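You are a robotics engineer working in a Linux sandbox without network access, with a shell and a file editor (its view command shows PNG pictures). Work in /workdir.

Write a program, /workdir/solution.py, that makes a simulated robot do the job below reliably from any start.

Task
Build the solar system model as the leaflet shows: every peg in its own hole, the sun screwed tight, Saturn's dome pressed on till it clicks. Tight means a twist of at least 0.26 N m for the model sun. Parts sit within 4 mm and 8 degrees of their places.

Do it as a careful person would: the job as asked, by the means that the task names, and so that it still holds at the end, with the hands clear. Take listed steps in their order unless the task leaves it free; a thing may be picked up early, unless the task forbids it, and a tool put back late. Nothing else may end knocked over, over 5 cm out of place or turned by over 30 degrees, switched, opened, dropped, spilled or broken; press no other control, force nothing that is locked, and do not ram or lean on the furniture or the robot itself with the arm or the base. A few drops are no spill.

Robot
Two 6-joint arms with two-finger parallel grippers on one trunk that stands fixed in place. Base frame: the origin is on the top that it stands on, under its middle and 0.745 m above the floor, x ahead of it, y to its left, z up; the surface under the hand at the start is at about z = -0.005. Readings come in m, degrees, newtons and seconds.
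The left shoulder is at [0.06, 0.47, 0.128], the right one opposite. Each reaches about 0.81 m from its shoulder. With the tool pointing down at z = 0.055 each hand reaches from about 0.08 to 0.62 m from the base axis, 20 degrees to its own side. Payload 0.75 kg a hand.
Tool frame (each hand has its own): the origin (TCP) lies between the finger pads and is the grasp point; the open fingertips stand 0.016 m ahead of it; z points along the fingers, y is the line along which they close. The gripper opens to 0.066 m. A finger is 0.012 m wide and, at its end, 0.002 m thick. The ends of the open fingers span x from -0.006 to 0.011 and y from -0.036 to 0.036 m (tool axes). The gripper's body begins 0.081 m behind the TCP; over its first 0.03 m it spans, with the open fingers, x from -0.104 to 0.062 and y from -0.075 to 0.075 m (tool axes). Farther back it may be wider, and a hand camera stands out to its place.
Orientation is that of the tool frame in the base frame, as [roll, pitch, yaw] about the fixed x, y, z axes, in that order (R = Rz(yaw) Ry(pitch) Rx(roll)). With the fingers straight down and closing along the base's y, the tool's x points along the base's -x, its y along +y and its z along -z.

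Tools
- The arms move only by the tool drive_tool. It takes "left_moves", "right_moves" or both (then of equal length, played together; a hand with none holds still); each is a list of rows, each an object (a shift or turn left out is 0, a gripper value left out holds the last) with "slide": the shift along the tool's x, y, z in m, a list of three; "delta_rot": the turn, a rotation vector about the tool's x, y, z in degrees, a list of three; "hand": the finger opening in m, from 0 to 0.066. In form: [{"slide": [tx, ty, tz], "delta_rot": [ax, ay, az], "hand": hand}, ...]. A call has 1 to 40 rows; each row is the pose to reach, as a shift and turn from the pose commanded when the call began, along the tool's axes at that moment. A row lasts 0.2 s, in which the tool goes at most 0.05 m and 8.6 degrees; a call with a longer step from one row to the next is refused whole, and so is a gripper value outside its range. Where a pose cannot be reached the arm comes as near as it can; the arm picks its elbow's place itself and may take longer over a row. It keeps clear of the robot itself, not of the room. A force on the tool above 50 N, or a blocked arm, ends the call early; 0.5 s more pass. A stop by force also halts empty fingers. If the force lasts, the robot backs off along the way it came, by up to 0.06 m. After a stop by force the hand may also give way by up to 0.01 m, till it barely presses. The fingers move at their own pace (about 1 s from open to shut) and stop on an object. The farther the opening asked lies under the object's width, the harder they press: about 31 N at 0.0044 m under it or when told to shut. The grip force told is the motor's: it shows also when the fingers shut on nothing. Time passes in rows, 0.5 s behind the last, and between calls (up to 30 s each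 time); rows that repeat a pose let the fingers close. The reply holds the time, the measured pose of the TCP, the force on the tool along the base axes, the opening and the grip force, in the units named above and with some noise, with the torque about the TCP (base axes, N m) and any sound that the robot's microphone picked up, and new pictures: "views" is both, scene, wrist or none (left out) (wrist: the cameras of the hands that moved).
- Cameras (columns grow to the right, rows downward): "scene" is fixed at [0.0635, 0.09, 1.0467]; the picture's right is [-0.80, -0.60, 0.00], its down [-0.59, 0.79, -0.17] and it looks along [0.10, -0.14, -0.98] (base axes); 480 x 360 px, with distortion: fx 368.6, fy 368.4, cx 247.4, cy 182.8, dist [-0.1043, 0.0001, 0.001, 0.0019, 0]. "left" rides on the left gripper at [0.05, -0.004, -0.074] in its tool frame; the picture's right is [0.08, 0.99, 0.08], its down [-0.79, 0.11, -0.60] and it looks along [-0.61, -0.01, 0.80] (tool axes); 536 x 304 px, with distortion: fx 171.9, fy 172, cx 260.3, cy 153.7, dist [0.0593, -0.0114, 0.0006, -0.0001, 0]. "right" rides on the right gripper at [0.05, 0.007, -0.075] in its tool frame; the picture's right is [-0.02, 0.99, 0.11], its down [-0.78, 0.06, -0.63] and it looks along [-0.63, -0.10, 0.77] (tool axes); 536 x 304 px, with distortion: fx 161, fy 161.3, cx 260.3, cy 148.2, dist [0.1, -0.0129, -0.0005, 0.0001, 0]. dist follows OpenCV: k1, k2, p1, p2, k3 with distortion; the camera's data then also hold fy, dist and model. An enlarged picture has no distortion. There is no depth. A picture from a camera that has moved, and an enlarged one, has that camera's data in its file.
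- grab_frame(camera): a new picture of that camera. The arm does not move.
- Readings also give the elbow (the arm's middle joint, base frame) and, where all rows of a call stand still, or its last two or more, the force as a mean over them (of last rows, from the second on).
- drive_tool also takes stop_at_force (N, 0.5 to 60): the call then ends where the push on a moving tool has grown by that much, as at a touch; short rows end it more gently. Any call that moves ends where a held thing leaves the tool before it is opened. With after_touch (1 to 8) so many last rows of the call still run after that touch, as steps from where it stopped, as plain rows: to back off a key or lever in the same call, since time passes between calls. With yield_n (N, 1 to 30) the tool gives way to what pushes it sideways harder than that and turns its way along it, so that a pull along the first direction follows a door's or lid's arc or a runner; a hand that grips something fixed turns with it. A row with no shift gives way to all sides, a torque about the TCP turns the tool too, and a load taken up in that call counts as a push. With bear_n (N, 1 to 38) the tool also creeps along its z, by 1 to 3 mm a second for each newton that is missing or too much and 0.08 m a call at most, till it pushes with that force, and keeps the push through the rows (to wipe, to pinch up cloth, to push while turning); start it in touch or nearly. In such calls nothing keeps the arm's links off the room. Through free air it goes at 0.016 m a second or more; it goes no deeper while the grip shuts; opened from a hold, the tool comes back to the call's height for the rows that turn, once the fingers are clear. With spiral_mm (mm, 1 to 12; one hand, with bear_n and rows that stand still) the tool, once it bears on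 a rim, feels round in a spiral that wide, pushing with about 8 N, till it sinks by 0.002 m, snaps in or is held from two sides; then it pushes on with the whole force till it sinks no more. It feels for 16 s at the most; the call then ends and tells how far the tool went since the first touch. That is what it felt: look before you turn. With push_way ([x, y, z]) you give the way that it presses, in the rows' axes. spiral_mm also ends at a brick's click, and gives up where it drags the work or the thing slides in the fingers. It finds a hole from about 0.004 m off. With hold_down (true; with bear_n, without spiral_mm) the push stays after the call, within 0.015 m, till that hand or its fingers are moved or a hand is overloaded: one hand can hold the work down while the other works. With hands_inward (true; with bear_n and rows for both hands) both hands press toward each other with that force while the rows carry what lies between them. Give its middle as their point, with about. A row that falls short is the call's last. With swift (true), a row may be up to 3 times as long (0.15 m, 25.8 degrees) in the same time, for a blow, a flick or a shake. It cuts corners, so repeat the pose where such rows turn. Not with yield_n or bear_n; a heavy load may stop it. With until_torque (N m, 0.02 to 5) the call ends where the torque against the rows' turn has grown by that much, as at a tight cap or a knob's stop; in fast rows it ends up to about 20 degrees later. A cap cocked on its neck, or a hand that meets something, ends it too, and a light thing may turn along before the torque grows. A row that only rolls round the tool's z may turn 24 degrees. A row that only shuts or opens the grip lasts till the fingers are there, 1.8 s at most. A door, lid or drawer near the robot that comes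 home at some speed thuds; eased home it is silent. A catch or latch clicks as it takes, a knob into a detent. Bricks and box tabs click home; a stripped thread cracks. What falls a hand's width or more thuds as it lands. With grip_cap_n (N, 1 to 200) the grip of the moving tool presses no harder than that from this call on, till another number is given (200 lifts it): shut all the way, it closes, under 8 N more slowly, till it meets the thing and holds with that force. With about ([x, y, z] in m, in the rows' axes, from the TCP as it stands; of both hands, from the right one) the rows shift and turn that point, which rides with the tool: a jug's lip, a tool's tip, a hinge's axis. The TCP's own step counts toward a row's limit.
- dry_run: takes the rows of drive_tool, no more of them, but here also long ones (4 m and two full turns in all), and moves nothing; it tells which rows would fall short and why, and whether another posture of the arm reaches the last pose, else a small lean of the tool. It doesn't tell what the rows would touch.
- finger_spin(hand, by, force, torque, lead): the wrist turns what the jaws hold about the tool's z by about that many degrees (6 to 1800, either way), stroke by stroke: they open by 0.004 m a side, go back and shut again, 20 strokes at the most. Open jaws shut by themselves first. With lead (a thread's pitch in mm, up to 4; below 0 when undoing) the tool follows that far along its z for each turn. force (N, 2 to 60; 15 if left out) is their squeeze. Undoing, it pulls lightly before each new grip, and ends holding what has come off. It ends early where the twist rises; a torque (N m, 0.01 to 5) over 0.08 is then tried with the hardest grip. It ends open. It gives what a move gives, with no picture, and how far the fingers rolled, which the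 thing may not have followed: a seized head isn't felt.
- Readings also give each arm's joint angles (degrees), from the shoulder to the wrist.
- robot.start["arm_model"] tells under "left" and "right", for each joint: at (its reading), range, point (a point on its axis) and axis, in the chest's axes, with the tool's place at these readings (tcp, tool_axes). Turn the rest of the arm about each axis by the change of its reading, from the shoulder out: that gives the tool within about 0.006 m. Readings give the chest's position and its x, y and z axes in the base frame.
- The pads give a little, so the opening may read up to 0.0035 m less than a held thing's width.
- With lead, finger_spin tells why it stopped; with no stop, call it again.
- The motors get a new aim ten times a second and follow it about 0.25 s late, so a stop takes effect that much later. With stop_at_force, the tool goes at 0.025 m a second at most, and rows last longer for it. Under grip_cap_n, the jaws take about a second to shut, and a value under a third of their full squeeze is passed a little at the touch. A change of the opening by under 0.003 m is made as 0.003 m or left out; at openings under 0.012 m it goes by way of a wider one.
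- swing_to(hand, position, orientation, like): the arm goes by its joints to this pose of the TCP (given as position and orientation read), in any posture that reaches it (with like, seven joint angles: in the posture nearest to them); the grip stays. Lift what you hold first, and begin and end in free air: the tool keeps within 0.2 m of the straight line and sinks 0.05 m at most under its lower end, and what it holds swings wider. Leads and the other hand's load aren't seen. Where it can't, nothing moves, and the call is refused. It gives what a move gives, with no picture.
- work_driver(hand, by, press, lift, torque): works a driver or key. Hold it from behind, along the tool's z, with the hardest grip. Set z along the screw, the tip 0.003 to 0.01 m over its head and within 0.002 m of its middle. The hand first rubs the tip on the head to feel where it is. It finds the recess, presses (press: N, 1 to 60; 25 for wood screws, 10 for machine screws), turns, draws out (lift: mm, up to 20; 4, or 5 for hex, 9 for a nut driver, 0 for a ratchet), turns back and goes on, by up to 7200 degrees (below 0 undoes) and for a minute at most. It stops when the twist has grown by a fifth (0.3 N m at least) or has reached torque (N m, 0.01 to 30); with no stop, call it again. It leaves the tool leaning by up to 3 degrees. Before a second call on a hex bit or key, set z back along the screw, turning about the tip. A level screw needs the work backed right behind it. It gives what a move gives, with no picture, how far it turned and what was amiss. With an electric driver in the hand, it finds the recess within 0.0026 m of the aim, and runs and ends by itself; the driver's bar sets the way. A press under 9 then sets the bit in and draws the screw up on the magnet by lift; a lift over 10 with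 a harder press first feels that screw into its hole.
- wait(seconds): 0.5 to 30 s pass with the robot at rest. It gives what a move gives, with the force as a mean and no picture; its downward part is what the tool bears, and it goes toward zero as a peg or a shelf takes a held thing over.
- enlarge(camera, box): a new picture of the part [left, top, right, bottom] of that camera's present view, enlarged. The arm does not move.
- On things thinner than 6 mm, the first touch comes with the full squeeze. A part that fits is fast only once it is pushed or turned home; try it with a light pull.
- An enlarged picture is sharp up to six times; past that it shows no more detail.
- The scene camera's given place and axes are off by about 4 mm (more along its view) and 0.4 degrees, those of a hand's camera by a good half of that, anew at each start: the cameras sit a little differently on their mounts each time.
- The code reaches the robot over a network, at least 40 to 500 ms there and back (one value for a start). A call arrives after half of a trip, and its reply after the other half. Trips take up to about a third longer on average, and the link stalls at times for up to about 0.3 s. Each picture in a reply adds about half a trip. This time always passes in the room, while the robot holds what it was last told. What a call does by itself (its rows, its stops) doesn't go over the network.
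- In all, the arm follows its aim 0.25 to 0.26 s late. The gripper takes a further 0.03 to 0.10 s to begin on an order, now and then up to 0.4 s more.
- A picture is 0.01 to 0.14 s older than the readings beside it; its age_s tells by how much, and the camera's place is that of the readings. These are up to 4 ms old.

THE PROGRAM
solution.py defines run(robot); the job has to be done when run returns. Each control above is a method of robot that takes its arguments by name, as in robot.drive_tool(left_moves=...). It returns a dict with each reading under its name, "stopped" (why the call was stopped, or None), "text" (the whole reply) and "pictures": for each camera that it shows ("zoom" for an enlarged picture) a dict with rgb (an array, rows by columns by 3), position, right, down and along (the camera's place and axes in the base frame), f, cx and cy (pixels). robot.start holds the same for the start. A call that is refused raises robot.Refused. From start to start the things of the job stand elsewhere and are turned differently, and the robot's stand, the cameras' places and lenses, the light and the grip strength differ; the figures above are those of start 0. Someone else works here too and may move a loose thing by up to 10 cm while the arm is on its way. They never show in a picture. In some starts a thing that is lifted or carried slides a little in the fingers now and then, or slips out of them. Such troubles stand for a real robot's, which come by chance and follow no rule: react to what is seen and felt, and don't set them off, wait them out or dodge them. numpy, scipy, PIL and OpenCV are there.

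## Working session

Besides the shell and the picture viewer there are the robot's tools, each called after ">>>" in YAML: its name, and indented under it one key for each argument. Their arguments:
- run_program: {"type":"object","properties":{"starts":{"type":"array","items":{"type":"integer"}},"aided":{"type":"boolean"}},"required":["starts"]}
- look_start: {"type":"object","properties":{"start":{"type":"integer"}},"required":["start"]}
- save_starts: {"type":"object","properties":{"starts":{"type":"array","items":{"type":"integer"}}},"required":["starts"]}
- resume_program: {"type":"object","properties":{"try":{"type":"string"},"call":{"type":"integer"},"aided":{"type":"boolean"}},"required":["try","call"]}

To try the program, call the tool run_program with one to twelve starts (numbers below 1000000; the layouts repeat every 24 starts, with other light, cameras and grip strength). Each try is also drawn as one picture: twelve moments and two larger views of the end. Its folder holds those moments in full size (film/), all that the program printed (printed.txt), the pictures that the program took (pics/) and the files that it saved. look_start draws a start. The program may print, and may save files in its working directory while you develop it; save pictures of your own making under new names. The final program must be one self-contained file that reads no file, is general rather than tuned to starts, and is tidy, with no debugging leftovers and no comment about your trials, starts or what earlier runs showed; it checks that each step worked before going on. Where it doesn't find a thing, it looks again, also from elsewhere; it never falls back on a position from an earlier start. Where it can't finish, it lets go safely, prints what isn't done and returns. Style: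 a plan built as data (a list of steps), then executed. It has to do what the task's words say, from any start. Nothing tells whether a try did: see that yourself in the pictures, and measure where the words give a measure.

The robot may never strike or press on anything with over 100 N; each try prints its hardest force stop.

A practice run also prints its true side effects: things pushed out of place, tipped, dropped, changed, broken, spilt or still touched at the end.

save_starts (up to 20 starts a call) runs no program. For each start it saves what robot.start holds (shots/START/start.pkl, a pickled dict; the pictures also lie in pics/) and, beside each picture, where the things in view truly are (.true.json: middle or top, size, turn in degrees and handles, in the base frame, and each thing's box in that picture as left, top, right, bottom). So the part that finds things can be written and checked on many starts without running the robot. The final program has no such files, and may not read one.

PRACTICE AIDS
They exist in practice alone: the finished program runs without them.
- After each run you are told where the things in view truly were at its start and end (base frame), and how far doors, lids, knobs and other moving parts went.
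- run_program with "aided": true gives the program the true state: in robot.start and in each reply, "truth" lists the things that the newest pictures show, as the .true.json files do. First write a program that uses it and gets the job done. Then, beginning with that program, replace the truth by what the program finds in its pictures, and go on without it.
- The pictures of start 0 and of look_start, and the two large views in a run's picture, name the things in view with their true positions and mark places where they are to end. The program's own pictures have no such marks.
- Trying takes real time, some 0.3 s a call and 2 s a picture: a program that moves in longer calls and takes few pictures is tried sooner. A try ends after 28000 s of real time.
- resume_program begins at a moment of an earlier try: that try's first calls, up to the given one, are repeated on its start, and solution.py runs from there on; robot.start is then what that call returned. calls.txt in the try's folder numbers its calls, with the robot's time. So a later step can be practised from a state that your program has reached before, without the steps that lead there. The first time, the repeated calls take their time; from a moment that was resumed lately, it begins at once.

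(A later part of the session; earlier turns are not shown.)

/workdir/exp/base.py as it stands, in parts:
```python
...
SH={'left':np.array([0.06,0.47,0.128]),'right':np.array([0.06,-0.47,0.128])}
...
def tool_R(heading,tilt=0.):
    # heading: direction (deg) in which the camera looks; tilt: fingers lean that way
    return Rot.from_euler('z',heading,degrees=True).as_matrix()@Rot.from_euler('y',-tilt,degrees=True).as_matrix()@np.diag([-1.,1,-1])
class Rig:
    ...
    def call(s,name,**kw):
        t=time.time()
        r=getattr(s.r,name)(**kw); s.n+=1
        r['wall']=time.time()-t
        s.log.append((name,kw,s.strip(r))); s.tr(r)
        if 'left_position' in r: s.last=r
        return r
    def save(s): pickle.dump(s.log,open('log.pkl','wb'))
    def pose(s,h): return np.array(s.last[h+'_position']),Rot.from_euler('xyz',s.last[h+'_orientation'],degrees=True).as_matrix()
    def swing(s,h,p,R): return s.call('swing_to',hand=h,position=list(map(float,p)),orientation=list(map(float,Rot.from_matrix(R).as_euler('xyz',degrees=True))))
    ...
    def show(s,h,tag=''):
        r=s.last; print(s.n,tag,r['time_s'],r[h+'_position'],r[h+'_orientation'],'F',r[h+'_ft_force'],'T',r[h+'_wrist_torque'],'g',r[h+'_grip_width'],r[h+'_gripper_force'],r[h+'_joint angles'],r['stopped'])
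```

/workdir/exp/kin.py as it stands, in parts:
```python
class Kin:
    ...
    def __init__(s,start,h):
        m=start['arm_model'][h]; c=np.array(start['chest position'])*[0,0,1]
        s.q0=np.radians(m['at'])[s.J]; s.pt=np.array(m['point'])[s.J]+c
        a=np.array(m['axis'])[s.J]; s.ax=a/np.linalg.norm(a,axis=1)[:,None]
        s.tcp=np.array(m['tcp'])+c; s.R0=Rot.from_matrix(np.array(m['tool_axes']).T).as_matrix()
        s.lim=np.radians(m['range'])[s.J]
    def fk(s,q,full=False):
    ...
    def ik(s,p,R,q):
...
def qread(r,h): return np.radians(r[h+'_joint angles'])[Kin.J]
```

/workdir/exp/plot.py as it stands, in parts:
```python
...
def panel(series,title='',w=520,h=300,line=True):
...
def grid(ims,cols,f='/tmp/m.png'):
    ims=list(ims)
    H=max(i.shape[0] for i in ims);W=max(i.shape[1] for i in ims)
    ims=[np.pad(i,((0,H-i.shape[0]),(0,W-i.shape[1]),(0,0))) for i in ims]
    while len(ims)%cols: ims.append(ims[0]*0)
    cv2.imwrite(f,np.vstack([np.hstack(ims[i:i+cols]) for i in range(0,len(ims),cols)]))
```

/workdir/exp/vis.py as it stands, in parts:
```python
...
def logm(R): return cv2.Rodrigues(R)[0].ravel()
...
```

View /tmp/m.png

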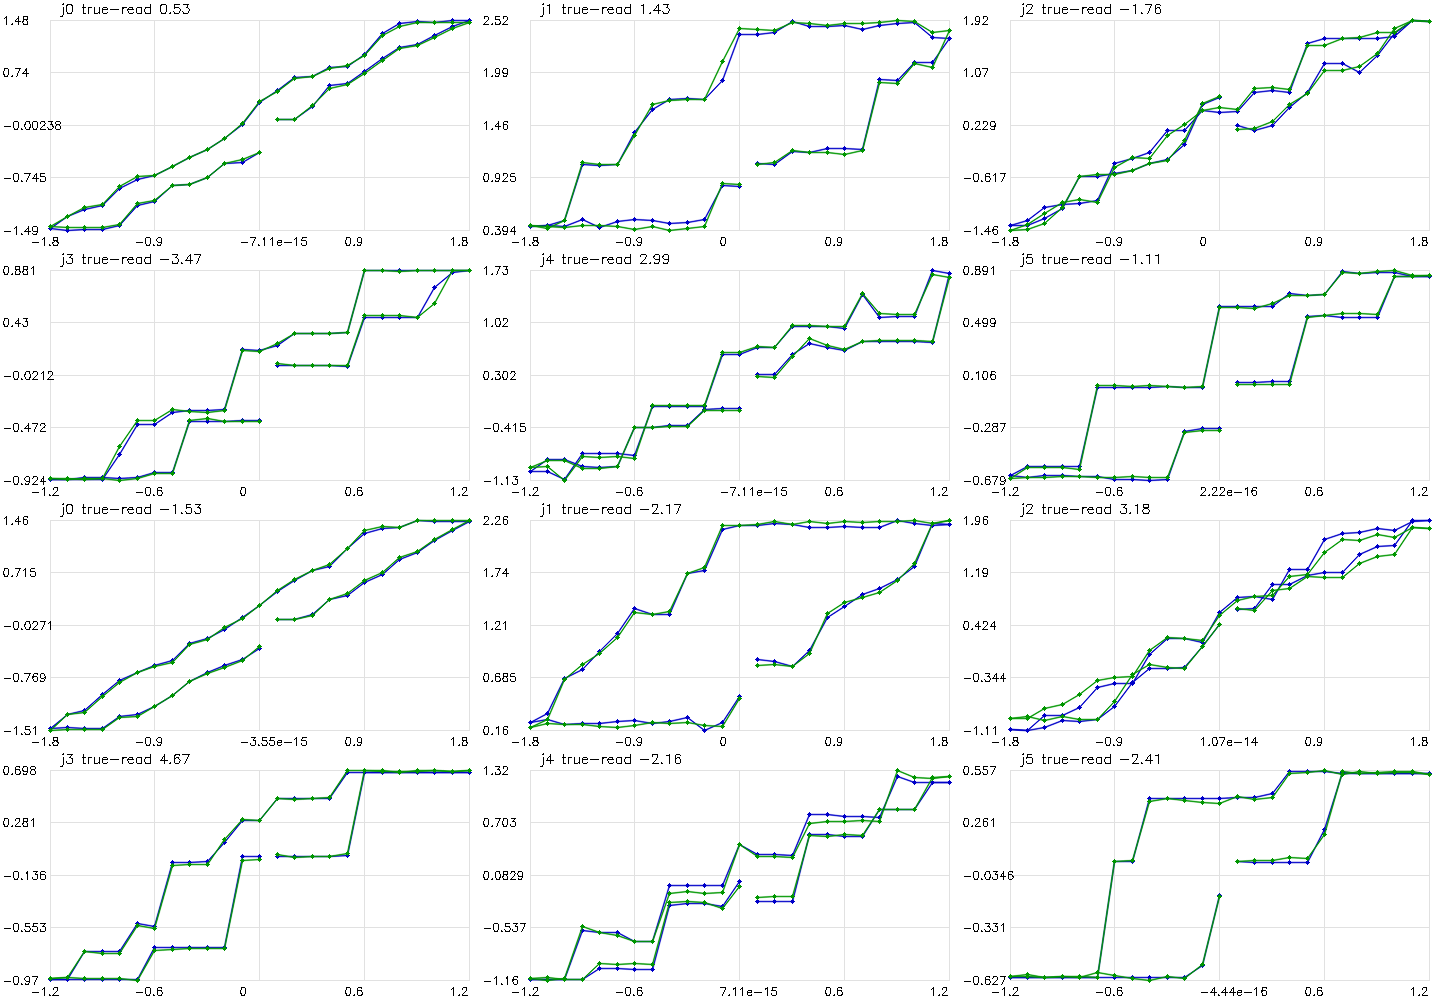

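```bash
cd /workdir; cat > exp/an3.py <<'E'
import sys; sys.path.insert(0,'exp')
from base import *; exec(open('exp/kin.py').read()); from vis import *; from plot import *
ims=[]
run=sys.argv[1]
log=pickle.load(open(run+'/log.pkl','rb')); st=log[0][2]; h='left'; k=Kin(st,h)
L=[l[2] for l in log if 'j' in l[2]]
Q=np.degrees([qread(r,h) for r in L]); QC=np.degrees([r['qc'] for r in L]); x=np.arange(len(L))
P=np.array([r[h+'_position'] for r in L]); PC=np.array([k.fk(r['qc'])[0] for r in L])
R=k.fk(L[-1]['qc'])[1]
ims.append(panel([(x,Q[:,j]-QC[-1,j]) for j in range(6)],'q: blue green red orange magenta black',w=1500,h=400))
ims.append(panel([(x,((P-PC)@R)[:,j]*1000) for j in range(3)],'tool err mm',w=1500,h=300))
tau=[]
for r in L:
    p,_,A,PP=k.fk(qread(r,h),True); tau.append(np.cross(A,p-PP)@r[h+'_ft_force']+A@r[h+'_wrist_torque'])
tau=np.array(tau)
ims.append(panel([(x,tau[:,j]) for j in range(6)],'tau',w=1500,h=300))
grid(ims,1)
E
python3 exp/an3.py runs/006_start1 2>&1 | tail
cat > exp/an4.py <<'E'
import sys; sys.path.insert(0,'exp')
from base import *; exec(open('exp/kin.py').read()); from vis import *; from plot import *
from scipy.optimize import least_squares
for run in sys.argv[1:]:
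  log=pickle.load(open(run+'/log.pkl','rb')); T,out=pickle.load(open(run+'/loc.pkl','rb')); st=log[0][2]
  for h in('left','right'):
    k=Kin(st,h); q=st['pictures'][h]
    mp,mR=k.R0.T@(q['position']-k.tcp),Rot.from_matrix(k.R0.T@np.array([q['right'],q['down'],q['along']]).T).as_matrix()
    O=[]
    for i,o in out.items():
        if o['h']==h and log[i-1][0]=='swing_to':
            R=o['M0']@mR.T; o['q']=k.ik(o['C0']-R@mp,R,qread(log[i-1][2],h)); o['dq']=o['q']-qread(log[i-1][2],h); O.append(o)
    def res(x,mode,raw=False):
        E=[]
        for o in O:
            p,R,A,P=k.fk(o['q'],True)
            m=[(P[1]+P[2])/2,(P[2]+P[4])/2,P[4]*.45+p*.55]; g=np.array([0,0,-9.8])
            tq=np.array([sum(mm*A[j]@np.cross(c-P[j],g) for mm,c,jj in zip((.8,.75,.9),m,(1,2,5)) if j<=jj) for j in range(6)])
            dq=x[:6]+(x[18:24]*tq if mode>0 else 0)+(x[24:30]*np.tanh(tq/.03) if mode>1 else 0)+(x[30:36]*(o['q']-k.q0) if mode>2 else 0)
            p,R=k.fk(o['q']+dq); C=p+R@(mp+x[6:9]); M=R@rod(x[9:12])@mR
            W=rod(x[15:18]); C=T[0]+W@(C-T[0])+x[12:15]; M=W@M
            w=logm(M@o['M'].T); E.append(np.r_[(C-o['C']+np.cross(w,T[0]-C))*1000,np.degrees(w)])
        E=np.array(E)
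        if raw: return E
        return np.r_[(E/([.3]*3+[.1]*3)).ravel(),x/np.r_[[.05]*6,[.003]*3,[.005]*3,[.003]*3,[.002,.002,.01],[.05]*18]]
    print(run,h,len(O),np.degrees(np.std([o['dq'] for o in O],0)))
    for mode in range(4):
        x=least_squares(res,np.zeros(36),args=(mode,),loss='soft_l1',max_nfev=15).x; E=res(x,mode,True)
        print(mode,(1.48*np.median(abs(E),0)).round(2),abs(E).max(0).round(2))
        if mode>=2: print('   off',np.degrees(x[:6]).round(2),'cam',(x[6:9]*1000).round(1),np.degrees(x[9:12]).round(2),'w',(x[12:15]*1000).round(1),np.degrees(x[15:18]).round(2),'\n   k',np.degrees(x[18:]).round(2))
E
python3 exp/an4.py runs/006_start1 runs/006_start26 2>&1 | tail -40
```

```text
runs/006_start1 left 35 [0.0661 0.0809 0.1304 0.0803 0.1007 0.0896]
0 [0.5  0.33 0.52 0.07 0.06 0.06] [0.83 0.8  1.16 0.16 0.14 0.12]
1 [0.5  0.83 1.5  0.15 0.15 0.35] [2.26 2.58 2.81 0.34 0.44 0.69]
2 [0.36 0.28 0.75 0.08 0.07 0.07] [0.94 1.06 1.64 0.25 0.25 0.14]
   off [ 0.79  0.27  0.08 -3.69  2.45 -0.04] cam [ 1.2 -0.9  1.7] [ 0.06 -0.02  0.02] w [ 3.1 -2.7  0.1] [-0.    0.26 -0.84] 
   k [ 0.   -0.02 -0.11 -0.24  0.07  0.   -0.    0.27  0.08  0.1   0.09  0.    0.    0.    0.    0.    0.    0.  ]
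3 [1.12 0.96 3.45 0.49 0.39 0.32] [3.29 3.74 3.85 0.56 1.02 0.67]
   off [ 0.49  0.21  0.12 -2.92  0.79 -0.11] cam [-1.7  0.4  2.1] [0.32 0.54 0.1 ] w [4.  0.3 3.4] [ 0.7  -0.79 -0.62] 
   k [ 0.   -0.03  0.22 -0.18  0.    0.    0.    0.21  0.12 -0.25 -0.14  0.    0.15 -0.21 -0.09  0.22 -0.1   0.24]
runs/006_start1 right 37 [0.0414 0.0501 0.0703 0.0709 0.0754 0.0908]
0 [1.58 2.   3.58 0.73 0.7  0.18] [5.3  5.12 8.15 1.52 1.42 0.71]
1 [0.77 0.67 2.73 0.29 0.31 0.17] [2.99 2.16 4.83 0.6  0.39 0.35]
2 [2.88 2.73 6.94 1.15 1.36 0.34] [ 5.87  7.22 13.55  2.71  2.73  1.34]
   off [-0.59 -0.09  0.03  2.48  0.2   0.84] cam [-1.8 -2.5 -0.7] [-0.4  -0.15  0.84] w [-4.5 -2.9  6.5] [ 0.51  0.9  -0.67] 
   k [ 0.    0.15  0.07 -0.08 -0.03  0.   -0.   -0.09  0.03 -0.23  0.11  0.    0.    0.    0.    0.    0.    0.  ]
3 [0.79 0.55 2.09 0.22 0.15 0.1 ] [2.38 1.34 4.58 0.6  0.35 0.25]
   off [-0.81  0.02  0.1   4.63  0.52  0.43] cam [-1.2  3.1  1.9] [ 0.53 -0.16  0.39] w [ 6.2 -6.4  5.2] [ 0.43  0.64 -0.54] 
   k [ 0.    0.01  0.13 -0.05 -0.08  0.    0.    0.02  0.1   0.    0.06  0.   -0.32  0.   -0.17  0.07 -0.    0.05]
runs/006_start26 left 35 [0.0338 0.0627 0.0796 0.0671 0.0771 0.0807]
0 [0.53 0.32 0.21 0.03 0.04 0.05] [1.01 0.64 0.6  0.13 0.18 0.16]
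1 [1.2  0.55 0.7  0.19 0.4  0.18] [2.88 1.72 2.45 0.54 0.75 0.35]
2 [1.56 0.61 1.16 0.41 0.17 0.13] [4.93 2.63 5.41 0.62 0.48 0.74]
   off [-0.3  -0.21 -0.05  3.59 -0.45 -0.67] cam [ 3.5  1.4 -2.4] [-0.13 -0.04  0.64] w [-0.   4.2 -3.7] [-0.55  0.75  0.23] 
   k [ 0.    0.03 -0.05  0.34 -0.02  0.   -0.   -0.21 -0.05  0.39  0.06  0.    0.    0.    0.    0.    0.    0.  ]
3 [0.96 1.73 1.06 0.44 0.38 0.24] [4.8  4.82 5.15 0.71 0.47 0.9 ]
   off [-0.14 -0.23 -0.03  3.53 -0.33 -0.75] cam [ 4.1  0.8 -1. ] [-0.23 -0.07  0.72] w [-0.8  2.6 -2.5] [-0.7   0.9   0.12] 
   k [ 0.    0.03 -0.11  0.32 -0.03  0.    0.   -0.23 -0.03  0.47  0.04  0.   -0.45  0.23  0.12 -0.35 -0.   -0.16]
runs/006_start26 right 36 [0.041  0.0605 0.092  0.0714 0.0772 0.0657]
0 [0.39 0.61 0.46 0.09 0.28 0.15] [1.31 1.3  1.15 0.22 0.29 0.39]
1 [0.37 0.3  0.59 0.06 0.04 0.06] [1.24 0.59 1.35 0.14 0.11 0.13]
2 [0.81 1.57 2.45 0.29 1.71 0.26] [3.2  5.07 4.96 1.04 1.62 0.74]
   off [-0.29 -0.13  0.05  2.97  0.72 -0.02] cam [-0.9 -3.8  1.3] [-0.3  -0.18 -0.02] w [ 6.5 -2.8  9.6] [ 0.68  1.29 -0.05] 
   k [ 0.    0.07  0.2  -0.06  0.02  0.    0.   -0.13  0.05  0.1   0.23  0.    0.    0.    0.    0.    0.    0.  ]
3 [0.8  0.77 1.58 0.31 0.48 0.17] [3.82 5.1  5.4  1.14 0.58 0.45]
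   off [-0.35 -0.    0.05  2.83  0.56  0.06] cam [ 0.7 -1.7  3.9] [ 0.   -0.02  0.06] w [ 5.7 -4.1  5.7] [ 0.51  1.07 -0.11] 
   k [-0.   -0.02  0.15 -0.07  0.02  0.    0.   -0.    0.05 -0.03  0.26  0.   -0.23 -0.   -0.29  0.08 -0.21  0.34]
```

View /tmp/m.png

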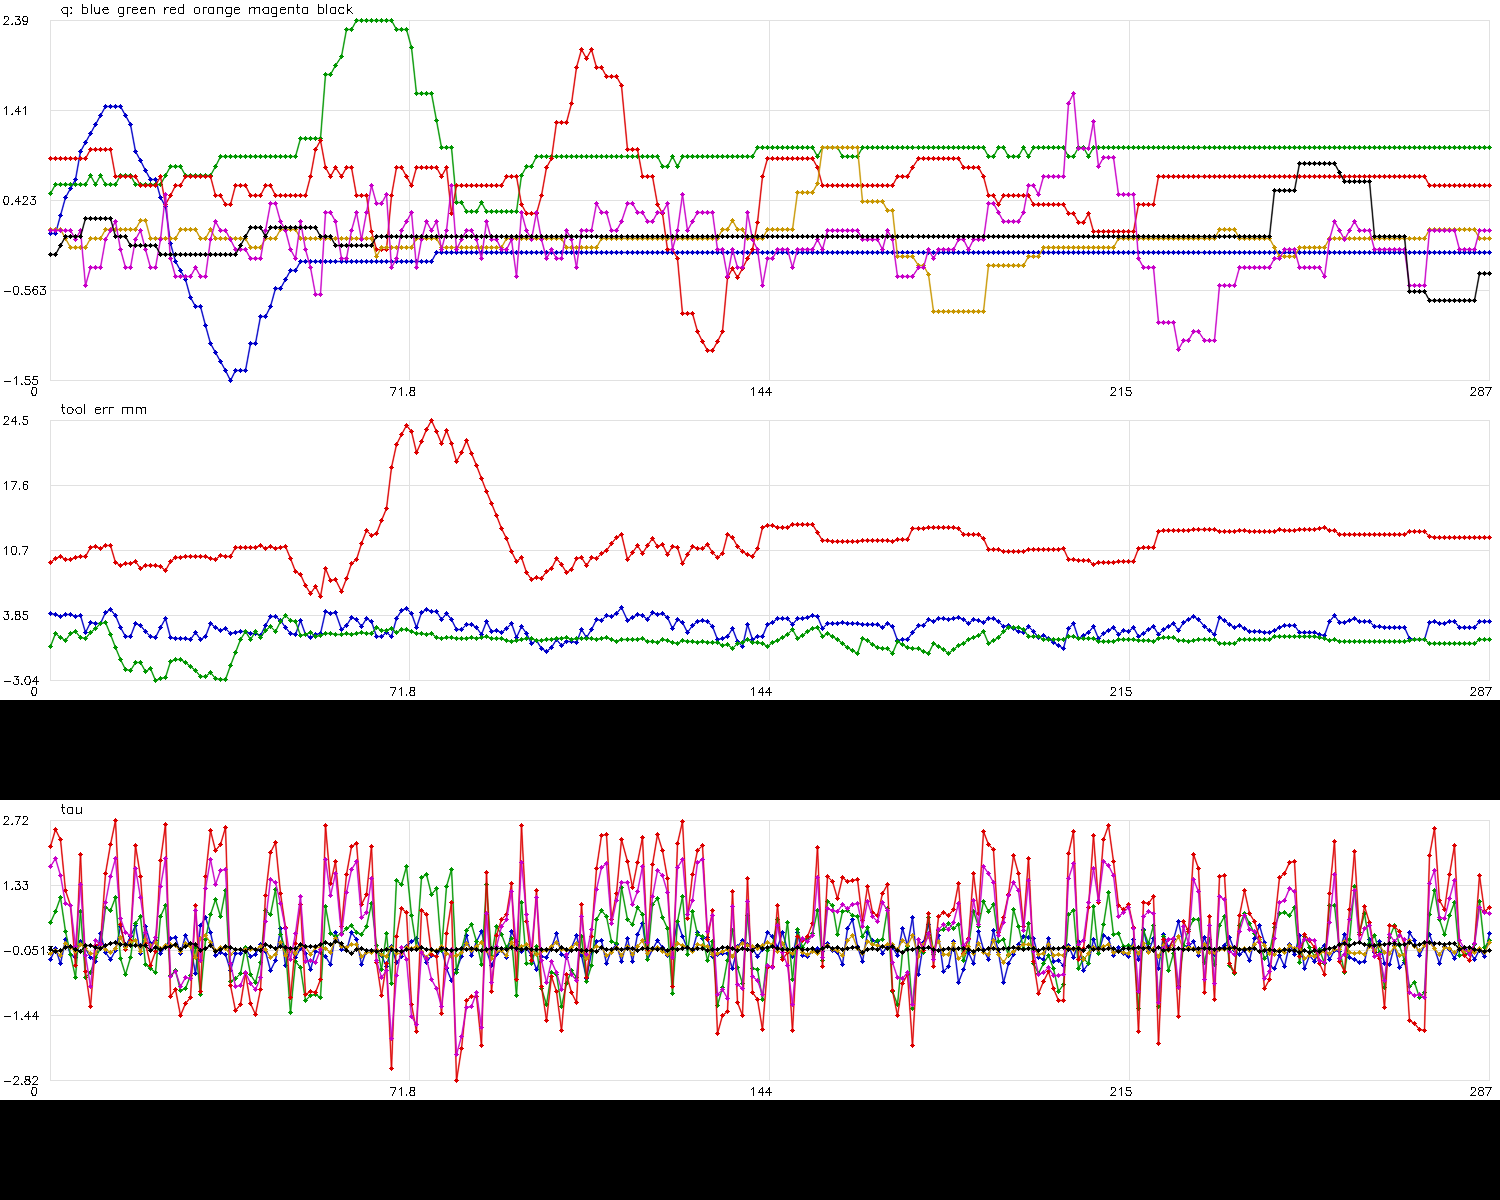

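```bash
cd /workdir; cat > exp/e3.py <<'E'
def run(robot):
    g=Rig(robot)
    try: body(g)
    finally: g.save()
def body(g):
    D=np.array(g.truth['disc']['centre'])
    g.swing('right',[0.3,-0.5,0.25],tool_R(0))
    h='left'; az=np.degrees(np.arctan2(*(D-SH[h])[1::-1]))
    p=D+[-0.0,0.02,0.08]; R=tool_R(az); c=np.zeros(3)
    g.swing(h,p,R)
    def rec(tag): g.log[-1][2].update(tag=tag,cmd=c.copy(),got=(g.pose(h)[0]-p)@R*1000)
    def rows(tag,L,**kw):
        g.call('drive_tool',left_moves=[dict(slide=[x/1000 for x in r[:3]],delta_rot=list(r[3:]) or [0,0,0]) for r in L],**kw); c[:]+=L[-1][:3]; rec(tag)
    for i in range(12): rows('zero',[(0,0,0)])
    for i in range(8): g.call('wait',seconds=0.5); rec('wait')
    for i in range(12): rows('roll',[(0,0,0,0,0,3),(0,0,0)])
    for i in range(12): rows('updown',[(0,0,-20),(0,0,-10),(0,0,0)])
    for ax in (0,1):
        e=np.eye(3)[ax]
        for d in [.3]*12+[-.3]*24+[.3]*12: rows('ramp%d'%ax,[tuple(e*d)])
        for d in [.3]*8+[-.3]*16+[.3]*8: rows('ramp updown%d'%ax,[tuple(e*d+[0,0,-20]),tuple(e*d+[0,0,-10]),tuple(e*d)])
        for d in [.3]*8+[-.3]*16+[.3]*8: rows('ramp stopforce%d'%ax,[tuple(e*d)],stop_at_force=40)
        for d in [.3]*8+[-.3]*16+[.3]*8:
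            c[:]+=e*d; g.swing(h,p+R@c/1000,R); rec('ramp swing%d'%ax)
    rows('x',[(0,0,-40)])
    for i in range(40): rows('down',[(0,0,1)])
    rows('x',[(0,0,-40)])
    for i in range(20): rows('down sf',[(0,0,1),(0,0,2)],stop_at_force=40)
E
cat exp/base.py exp/kin.py exp/e3.py > solution.py
cat > exp/an5.py <<'E'
import sys,pickle; sys.path.insert(0,'exp')
from plot import *
log=pickle.load(open(sys.argv[1]+'/log.pkl','rb')); D={}
for l in log:
    if 'tag' in l[2] and l[2]['tag']!='x': D.setdefault(l[2]['tag'],[]).append(l[2])
ims=[]
for t,L in D.items():
    G=np.array([r['got'] for r in L]);C=np.array([r['cmd'] for r in L]);x=np.arange(len(L)); z=G[:,2]-C[:,2]
    ims.append(panel([(x,G[:,0]),(x,G[:,1]),(x,z-z.mean()),(x,C[:,0]+C[:,1])],t+' z%.1f'%z.mean(),w=400,h=260))
grid(ims,4)
E
```

```text
(no output)
```

>>> run_program:
  starts: [1]
  aided: true

```text
start 1: the program ran to its end; ended at 351 s after 396 calls; force stops 0; side effects: none; picture: runs/007_start1/film.png
truly, at the start (base frame, m): model mercury middle [0.134, -0.288, 0.016], turned -13.0 degrees; model venus middle [0.435, 0.228, -0.001], turned 86.0 degrees; model earth middle [0.108, -0.087, 0.019], turned -102.0 degrees; model mars middle [0.317, 0.333, 0.017], turned -170.0 degrees; model jupiter middle [0.238, 0.276, 0.031], turned 153.0 degrees; saturn bowl middle [0.354, -0.188, 0.025], turned 124.0 degrees; model uranus middle [0.104, 0.006, 0.021], turned -32.0 degrees; model neptune middle [0.3, 0.194, 0.026], turned 148.0 degrees; model moon middle [0.184, 0.272, 0.021], turned 129.0 degrees; saturn ring middle [0.32, -0.261, 0.01], turned 110.0 degrees; model sun middle [0.424, -0.179, 0.018], turned 90.0 degrees; saturn dome middle [0.398, -0.253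, 0.02], turned -85.0 degrees; orbit disc middle [0.301, -0.012, 0.012], turned -85.0 degrees; cream work board middle [0.301, -0.012, 0.004], turned -85.0 degrees; solar system leaflet middle [0.565, -0.04, 0.124], turned -84.0 degrees; pink t-shirt middle [0.376, -0.482, 0.023], its own corners (two of the hem, then the upper outer ends) [[0.388, -0.56, -0.007], [0.373, -0.489, -0.007], [0.47, -0.423, -0.007], [0.305, -0.544, -0.007]], the middle of its top edge [0.391, -0.396, -0.003], 20% lying open
truly, at the end (base frame, m): model mercury middle [0.134, -0.288, 0.016], turned -13.0 degrees; model venus middle [0.435, 0.228, -0.001], turned 86.0 degrees; model earth middle [0.108, -0.087, 0.019], turned -102.0 degrees; model mars middle [0.317, 0.333, 0.017], turned -170.0 degrees; model jupiter middle [0.238, 0.276, 0.031], turned 153.0 degrees; saturn bowl middle [0.354, -0.188, 0.025], turned 124.0 degrees; model uranus middle [0.104, 0.006, 0.021], turned -32.0 degrees; model neptune middle [0.3, 0.194, 0.026], turned 148.0 degrees; model moon middle [0.184, 0.272, 0.021], turned 129.0 degrees; saturn ring middle [0.32, -0.261, 0.01], turned 110.0 degrees; model sun middle [0.424, -0.179, 0.018], turned 90.0 degrees; saturn dome middle [0.398, -0.253, 0.02], turned -85.0 degrees; orbit disc middle [0.301, -0.012, 0.012], turned -85.0 degrees; cream work board middle [0.301, -0.012, 0.004], turned -85.0 degrees; pink t-shirt middle [0.376, -0.482, 0.023], its own corners (two of the hem, then the upper outer ends) [[0.388, -0.56, -0.007], [0.373, -0.489, -0.007], [0.47, -0.423, -0.007], [0.305, -0.544, -0.007]], the middle of its top edge [0.391, -0.396, -0.003], 20% lying open; solar system leaflet middle [0.565, -0.04, 0.124], turned -84.0 degrees
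```

```bash
cd /workdir; python3 exp/an5.py $(ls -d runs/* | tail -1) 2>&1 | tail -5
```

```text
(no output)
```

View /tmp/m.png

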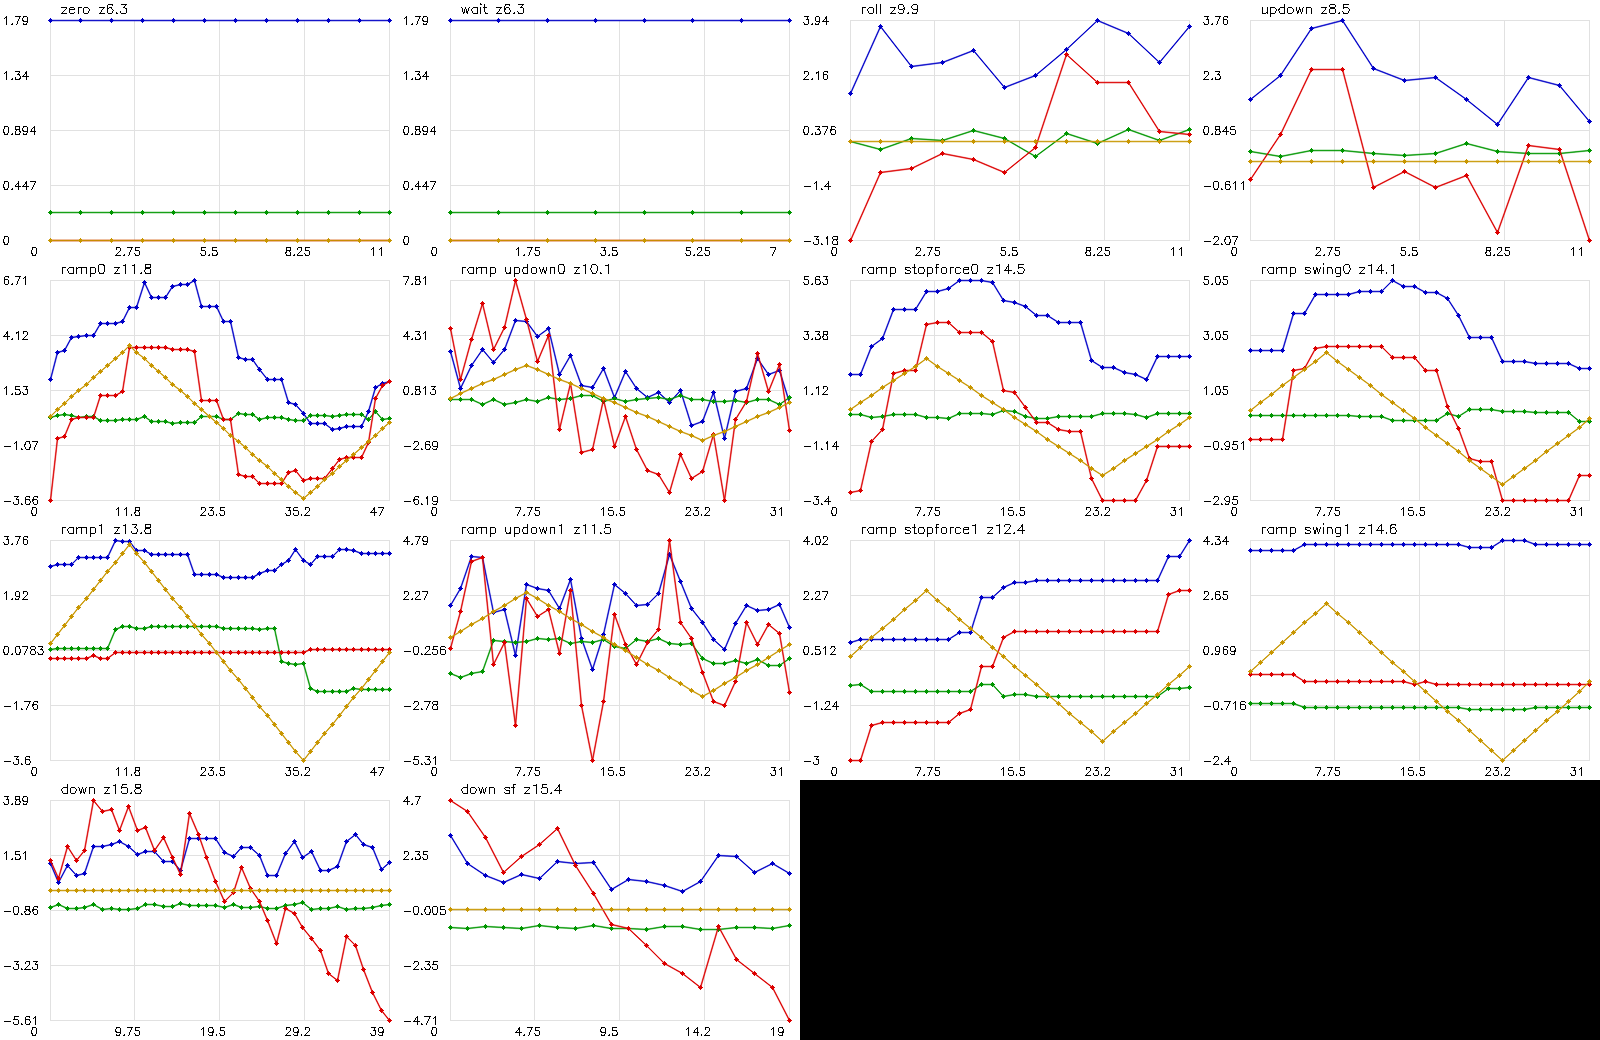

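```bash
cd /workdir; cat > exp/an4.py <<'E'
import sys; sys.path.insert(0,'exp')
from base import *; from vis import *; from plot import *
L1,L2,L3=.30585,.3,.19974
def turn(ax,a):
    a=np.asarray(a,float); c,s=np.cos(a),np.sin(a); R=np.zeros(a.shape+(3,3)); i,j=(ax+1)%3,(ax+2)%3
    R[...,ax,ax]=1; R[...,i,i]=R[...,j,j]=c; R[...,j,i]=s; R[...,i,j]=-s; return R
AX=[2,1,1,2,1,2]
def fk(h,q,dL=(0,0,0)):
    R=np.eye(3); p=SH[h]+0*q[...,:3]; A=[];P=[]
    for i,l in enumerate([0,L1+dL[0],L2+dL[1],0,0,L3]):
        R=R@turn(AX[i],q[...,i]); A.append(R[...,AX[i]]); P.append(p); p=p+l*R[...,2]
    return p,R,np.stack(A,-2),np.stack(P,-2)
def ik(h,p,R):
    w=p-L3*R[...,2]-SH[h]; a=np.arctan2(w[...,1],w[...,0]); r=np.hypot(w[...,0],w[...,1])
    c=np.arccos(np.clip((r*r+w[...,2]**2-L1*L1-L2*L2)/(2*L1*L2),-1,1)); b=np.arctan2(r,w[...,2])-np.arctan2(L2*np.sin(c),L1+L2*np.cos(c))
    W=np.swapaxes(turn(2,a)@turn(1,b+c),-1,-2)@R
    return np.stack([a,b,c,np.arctan2(W[...,1,2],W[...,0,2]),np.arccos(W[...,2,2]),np.arctan2(W[...,2,1],-W[...,2,0])],-1)
def grav(h,q):
    p,R,A,P=fk(h,q); g=np.array([0,0,-9.8]); t=0
    for m,c,j in((.8,(P[:,1]+2*P[:,2])/3,1),(.75,(P[:,2]*.4+.6*P[:,4]),2),(.9,P[:,4]*.55+p*.45-.01*R[:,:,0],5)):
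        t=t+m*np.sum(A*np.cross(c[:,None]-P,g),-1)*(np.arange(6)<=j)
    return t
for run in sys.argv[1:]:
  log=pickle.load(open(run+'/log.pkl','rb')); T,out=pickle.load(open(run+'/loc.pkl','rb')); st=log[0][2]; D={}
  for h in SH:
    m=st['arm_model'][h]; q=st['pictures'][h]; R0=Rot.from_matrix(np.array(m['tool_axes']).T).as_matrix(); p0=np.array(m['tcp'])+[0,0,.128]
    mp,mR=R0.T@(q['position']-p0),Rot.from_matrix(R0.T@np.array([q['right'],q['down'],q['along']]).T).as_matrix()
    I=[i for i,o in out.items() if o['h']==h and log[i-1][0]=='swing_to' and log[i-1][2][h+'_joint angles'][5]>0]; O=[out[i] for i in I]
    g=lambda k:np.array([o[k] for o in O]); R=g('M0')@mR.T
    q=ik(h,np.array([log[i-1][2][h+'_position'] for i in I]),Rot.from_euler('xyz',[log[i-1][2][h+'_orientation'] for i in I],degrees=True).as_matrix())
    q=ik(h,g('C0')-R@mp,R)
    cov=g('cov')*4+np.diag([.0002]*3+[.0006]*3)**2
    D[h]=(q,grav(h,q),mp,mR,g('C'),g('M'),np.linalg.inv(np.linalg.cholesky(cov)))
  def res(x,raw=False):
    E=[]
    for n,h in enumerate(SH):
        q,tq,mp,mR,C1,M1,Wt=D[h]; y=x[5+n*34:]
        p,R,_,_=fk(h,q+y[:6]+y[12:18]*tq+y[18:24]*np.tanh(tq/.03),y[30:33]); C=p+R@(mp+y[6:9]); M=R@rod(y[9:12])@mR
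        B=rod(y[27:30]); C=SH[h]+(C-SH[h])@B.T+y[24:27]; M=B@M
        W=turn(2,x[3]); C2=T[0]+x[:3]+(1+x[4])*(C1-T[0])@W.T; M2=W@M1
        e=np.c_[np.einsum('ni,nij->nj',C-C2,M2),Rot.from_matrix(np.swapaxes(M2,1,2)@M).as_rotvec()]
        E.append(e*([1000]*3+[57.3]*3) if raw else np.einsum('nij,nj->ni',Wt,e))
    return np.concatenate(E)
  for name,(kk,bb,base,ln) in dict(off=(0,0,0,0),k=(1,0,0,0),b=(0,1,0,0),kb=(1,1,0,0),kbase=(1,0,1,0),klen=(1,0,0,1),all=(1,1,1,1)).items():
    a=np.r_[.02,.02,.02,.08,.05,.03,[.003]*3,[.005]*3,[.02*kk]*6,[0,0,0,.005*bb,.005*bb,.005*bb],[.003*base]*3,[.005*base]*3,[.003*ln]*4]
    sg=np.r_[.01,.01,.01,.03,.03,a,a]; u=np.zeros(len(sg))
    for it in range(8):
        r=res(u*sg).ravel(); J=np.array([(res((u+1e-4*e)*sg).ravel()-r)/1e-4 for e in np.eye(len(u))]).T
        w=1/(1+(r/(3*max(1,np.median(abs(r)))))**2); u-=np.linalg.solve((J.T*w)@J+np.eye(len(u)),(J.T*w)@r+u)
    x=u*sg; E=res(x,True)
    print(name,'chi %.2f'%np.sqrt(np.mean(w*r*r)),(1.48*np.median(abs(E),0)).round(2),'disc',(x[:5]*[1e3,1e3,1e3,57.3,100]).round(2))
    if name in('kb','all'):
      for n in range(2):
        y=x[5+n*34:]; f=lambda a:' '.join('%.2f'%b for b in a)
        print('    off',f(y[:6]*57.3),'cam',f(y[6:9]*1e3),f(y[9:12]*57.3),'k',f(y[13:18]*57.3),'b',f(y[21:24]*57.3),*(('base',f(y[24:27]*1e3),f(y[27:30]*57.3),'L',f(y[30:32]*1e3)) if base else ()))
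E
python3 exp/an4.py runs/006_start1 runs/006_start26 2>&1 | tail -40
```

```text
off chi 1.00 [0.31 0.48 0.24 0.06 0.06 0.05] disc [-6.52  4.42  2.93  0.59 -0.34]
k chi 0.95 [0.25 0.47 0.25 0.07 0.06 0.05] disc [-7.05  4.33  3.76  0.58 -0.35]
b chi 1.00 [0.31 0.49 0.24 0.06 0.06 0.05] disc [-6.5   4.47  3.05  0.59 -0.35]
kb chi 0.94 [0.25 0.49 0.24 0.07 0.06 0.04] disc [-7.03  4.35  3.98  0.58 -0.35]
    off -0.97 -0.07 -0.18 3.49 2.73 0.15 cam 1.07 -0.84 0.00 0.13 0.12 0.01 k 0.01 0.05 0.03 -0.19 0.13 b -0.03 -0.01 0.28
    off -1.45 -0.38 0.45 5.21 1.62 0.25 cam -1.10 2.28 -0.96 0.33 -0.20 -0.01 k 0.02 -0.09 -0.21 -0.25 0.03 b -0.02 0.03 0.06
kbase chi 0.67 [0.17 0.16 0.21 0.05 0.04 0.03] disc [-6.52  4.37  3.08  0.63 -0.25]
klen chi 0.87 [0.22 0.32 0.27 0.06 0.06 0.05] disc [-7.41  4.34  3.22  0.58 -0.53]
all chi 0.66 [0.17 0.16 0.21 0.04 0.04 0.03] disc [-6.94  4.37  3.36  0.64 -0.45]
    off -0.86 0.05 -0.30 3.49 2.70 0.15 cam 0.93 -0.85 -0.11 0.13 0.05 0.01 k -0.01 0.02 -0.12 -0.09 0.11 b -0.00 0.00 0.23 base -0.38 0.19 -0.26 0.24 0.11 -0.05 L -0.42 -0.66
    off -1.29 0.23 0.28 5.36 1.47 0.24 cam -1.55 2.30 -1.42 0.25 -0.14 -0.01 k 0.00 -0.04 -0.10 -0.18 0.05 b -0.00 0.01 0.11 base 1.00 -0.58 -0.04 0.25 -0.41 -0.08 L -0.83 -0.38
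off chi 1.52 [0.7  0.84 0.52 0.13 0.09 0.08] disc [ 0.59 -4.08  5.24 -0.87 -0.42]
k chi 1.44 [0.7  0.82 0.5  0.13 0.1  0.07] disc [ 0.05 -3.49  6.65 -0.86 -0.4 ]
b chi 1.53 [0.67 0.8  0.53 0.12 0.1  0.08] disc [ 0.55 -3.75  5.12 -0.87 -0.42]
kb chi 1.44 [0.7  0.84 0.5  0.13 0.09 0.07] disc [ 0.08 -3.45  6.81 -0.85 -0.41]
    off 1.02 -0.70 -0.22 -4.52 -0.49 2.62 cam 3.22 2.49 -4.96 0.20 0.27 0.05 k 0.02 0.02 -0.20 -0.42 -0.05 b -0.01 -0.02 -0.11
    off -1.92 -0.82 -0.26 3.75 2.55 -0.88 cam 1.76 -1.47 -0.17 -0.03 -0.10 -0.01 k 0.01 -0.04 0.16 -0.52 0.07 b -0.07 -0.02 0.16
kbase chi 0.61 [0.22 0.22 0.16 0.03 0.04 0.03] disc [ 0.84 -2.65  4.23 -0.77 -0.02]
klen chi 1.11 [0.37 0.65 0.38 0.11 0.07 0.04] disc [-1.61 -3.31  5.79 -0.84 -0.81]
all chi 0.60 [0.2  0.22 0.19 0.03 0.04 0.03] disc [-0.29 -3.    4.68 -0.77 -0.44]
    off 0.89 -0.10 -0.50 -4.40 -0.70 2.49 cam 3.36 1.92 -3.81 0.05 0.16 0.05 k -0.01 0.02 -0.11 -0.13 -0.03 b 0.00 -0.01 -0.05 base -0.48 1.46 0.91 -0.09 0.23 0.06 L -1.01 -1.10
    off -1.53 -0.40 -0.63 3.46 2.40 -0.70 cam 0.97 -0.82 -0.87 0.21 -0.14 -0.01 k 0.00 -0.03 -0.07 -0.08 0.06 b -0.01 -0.01 0.12 base 0.51 -1.19 -1.33 0.27 0.44 -0.10 L -1.54 -1.26
```

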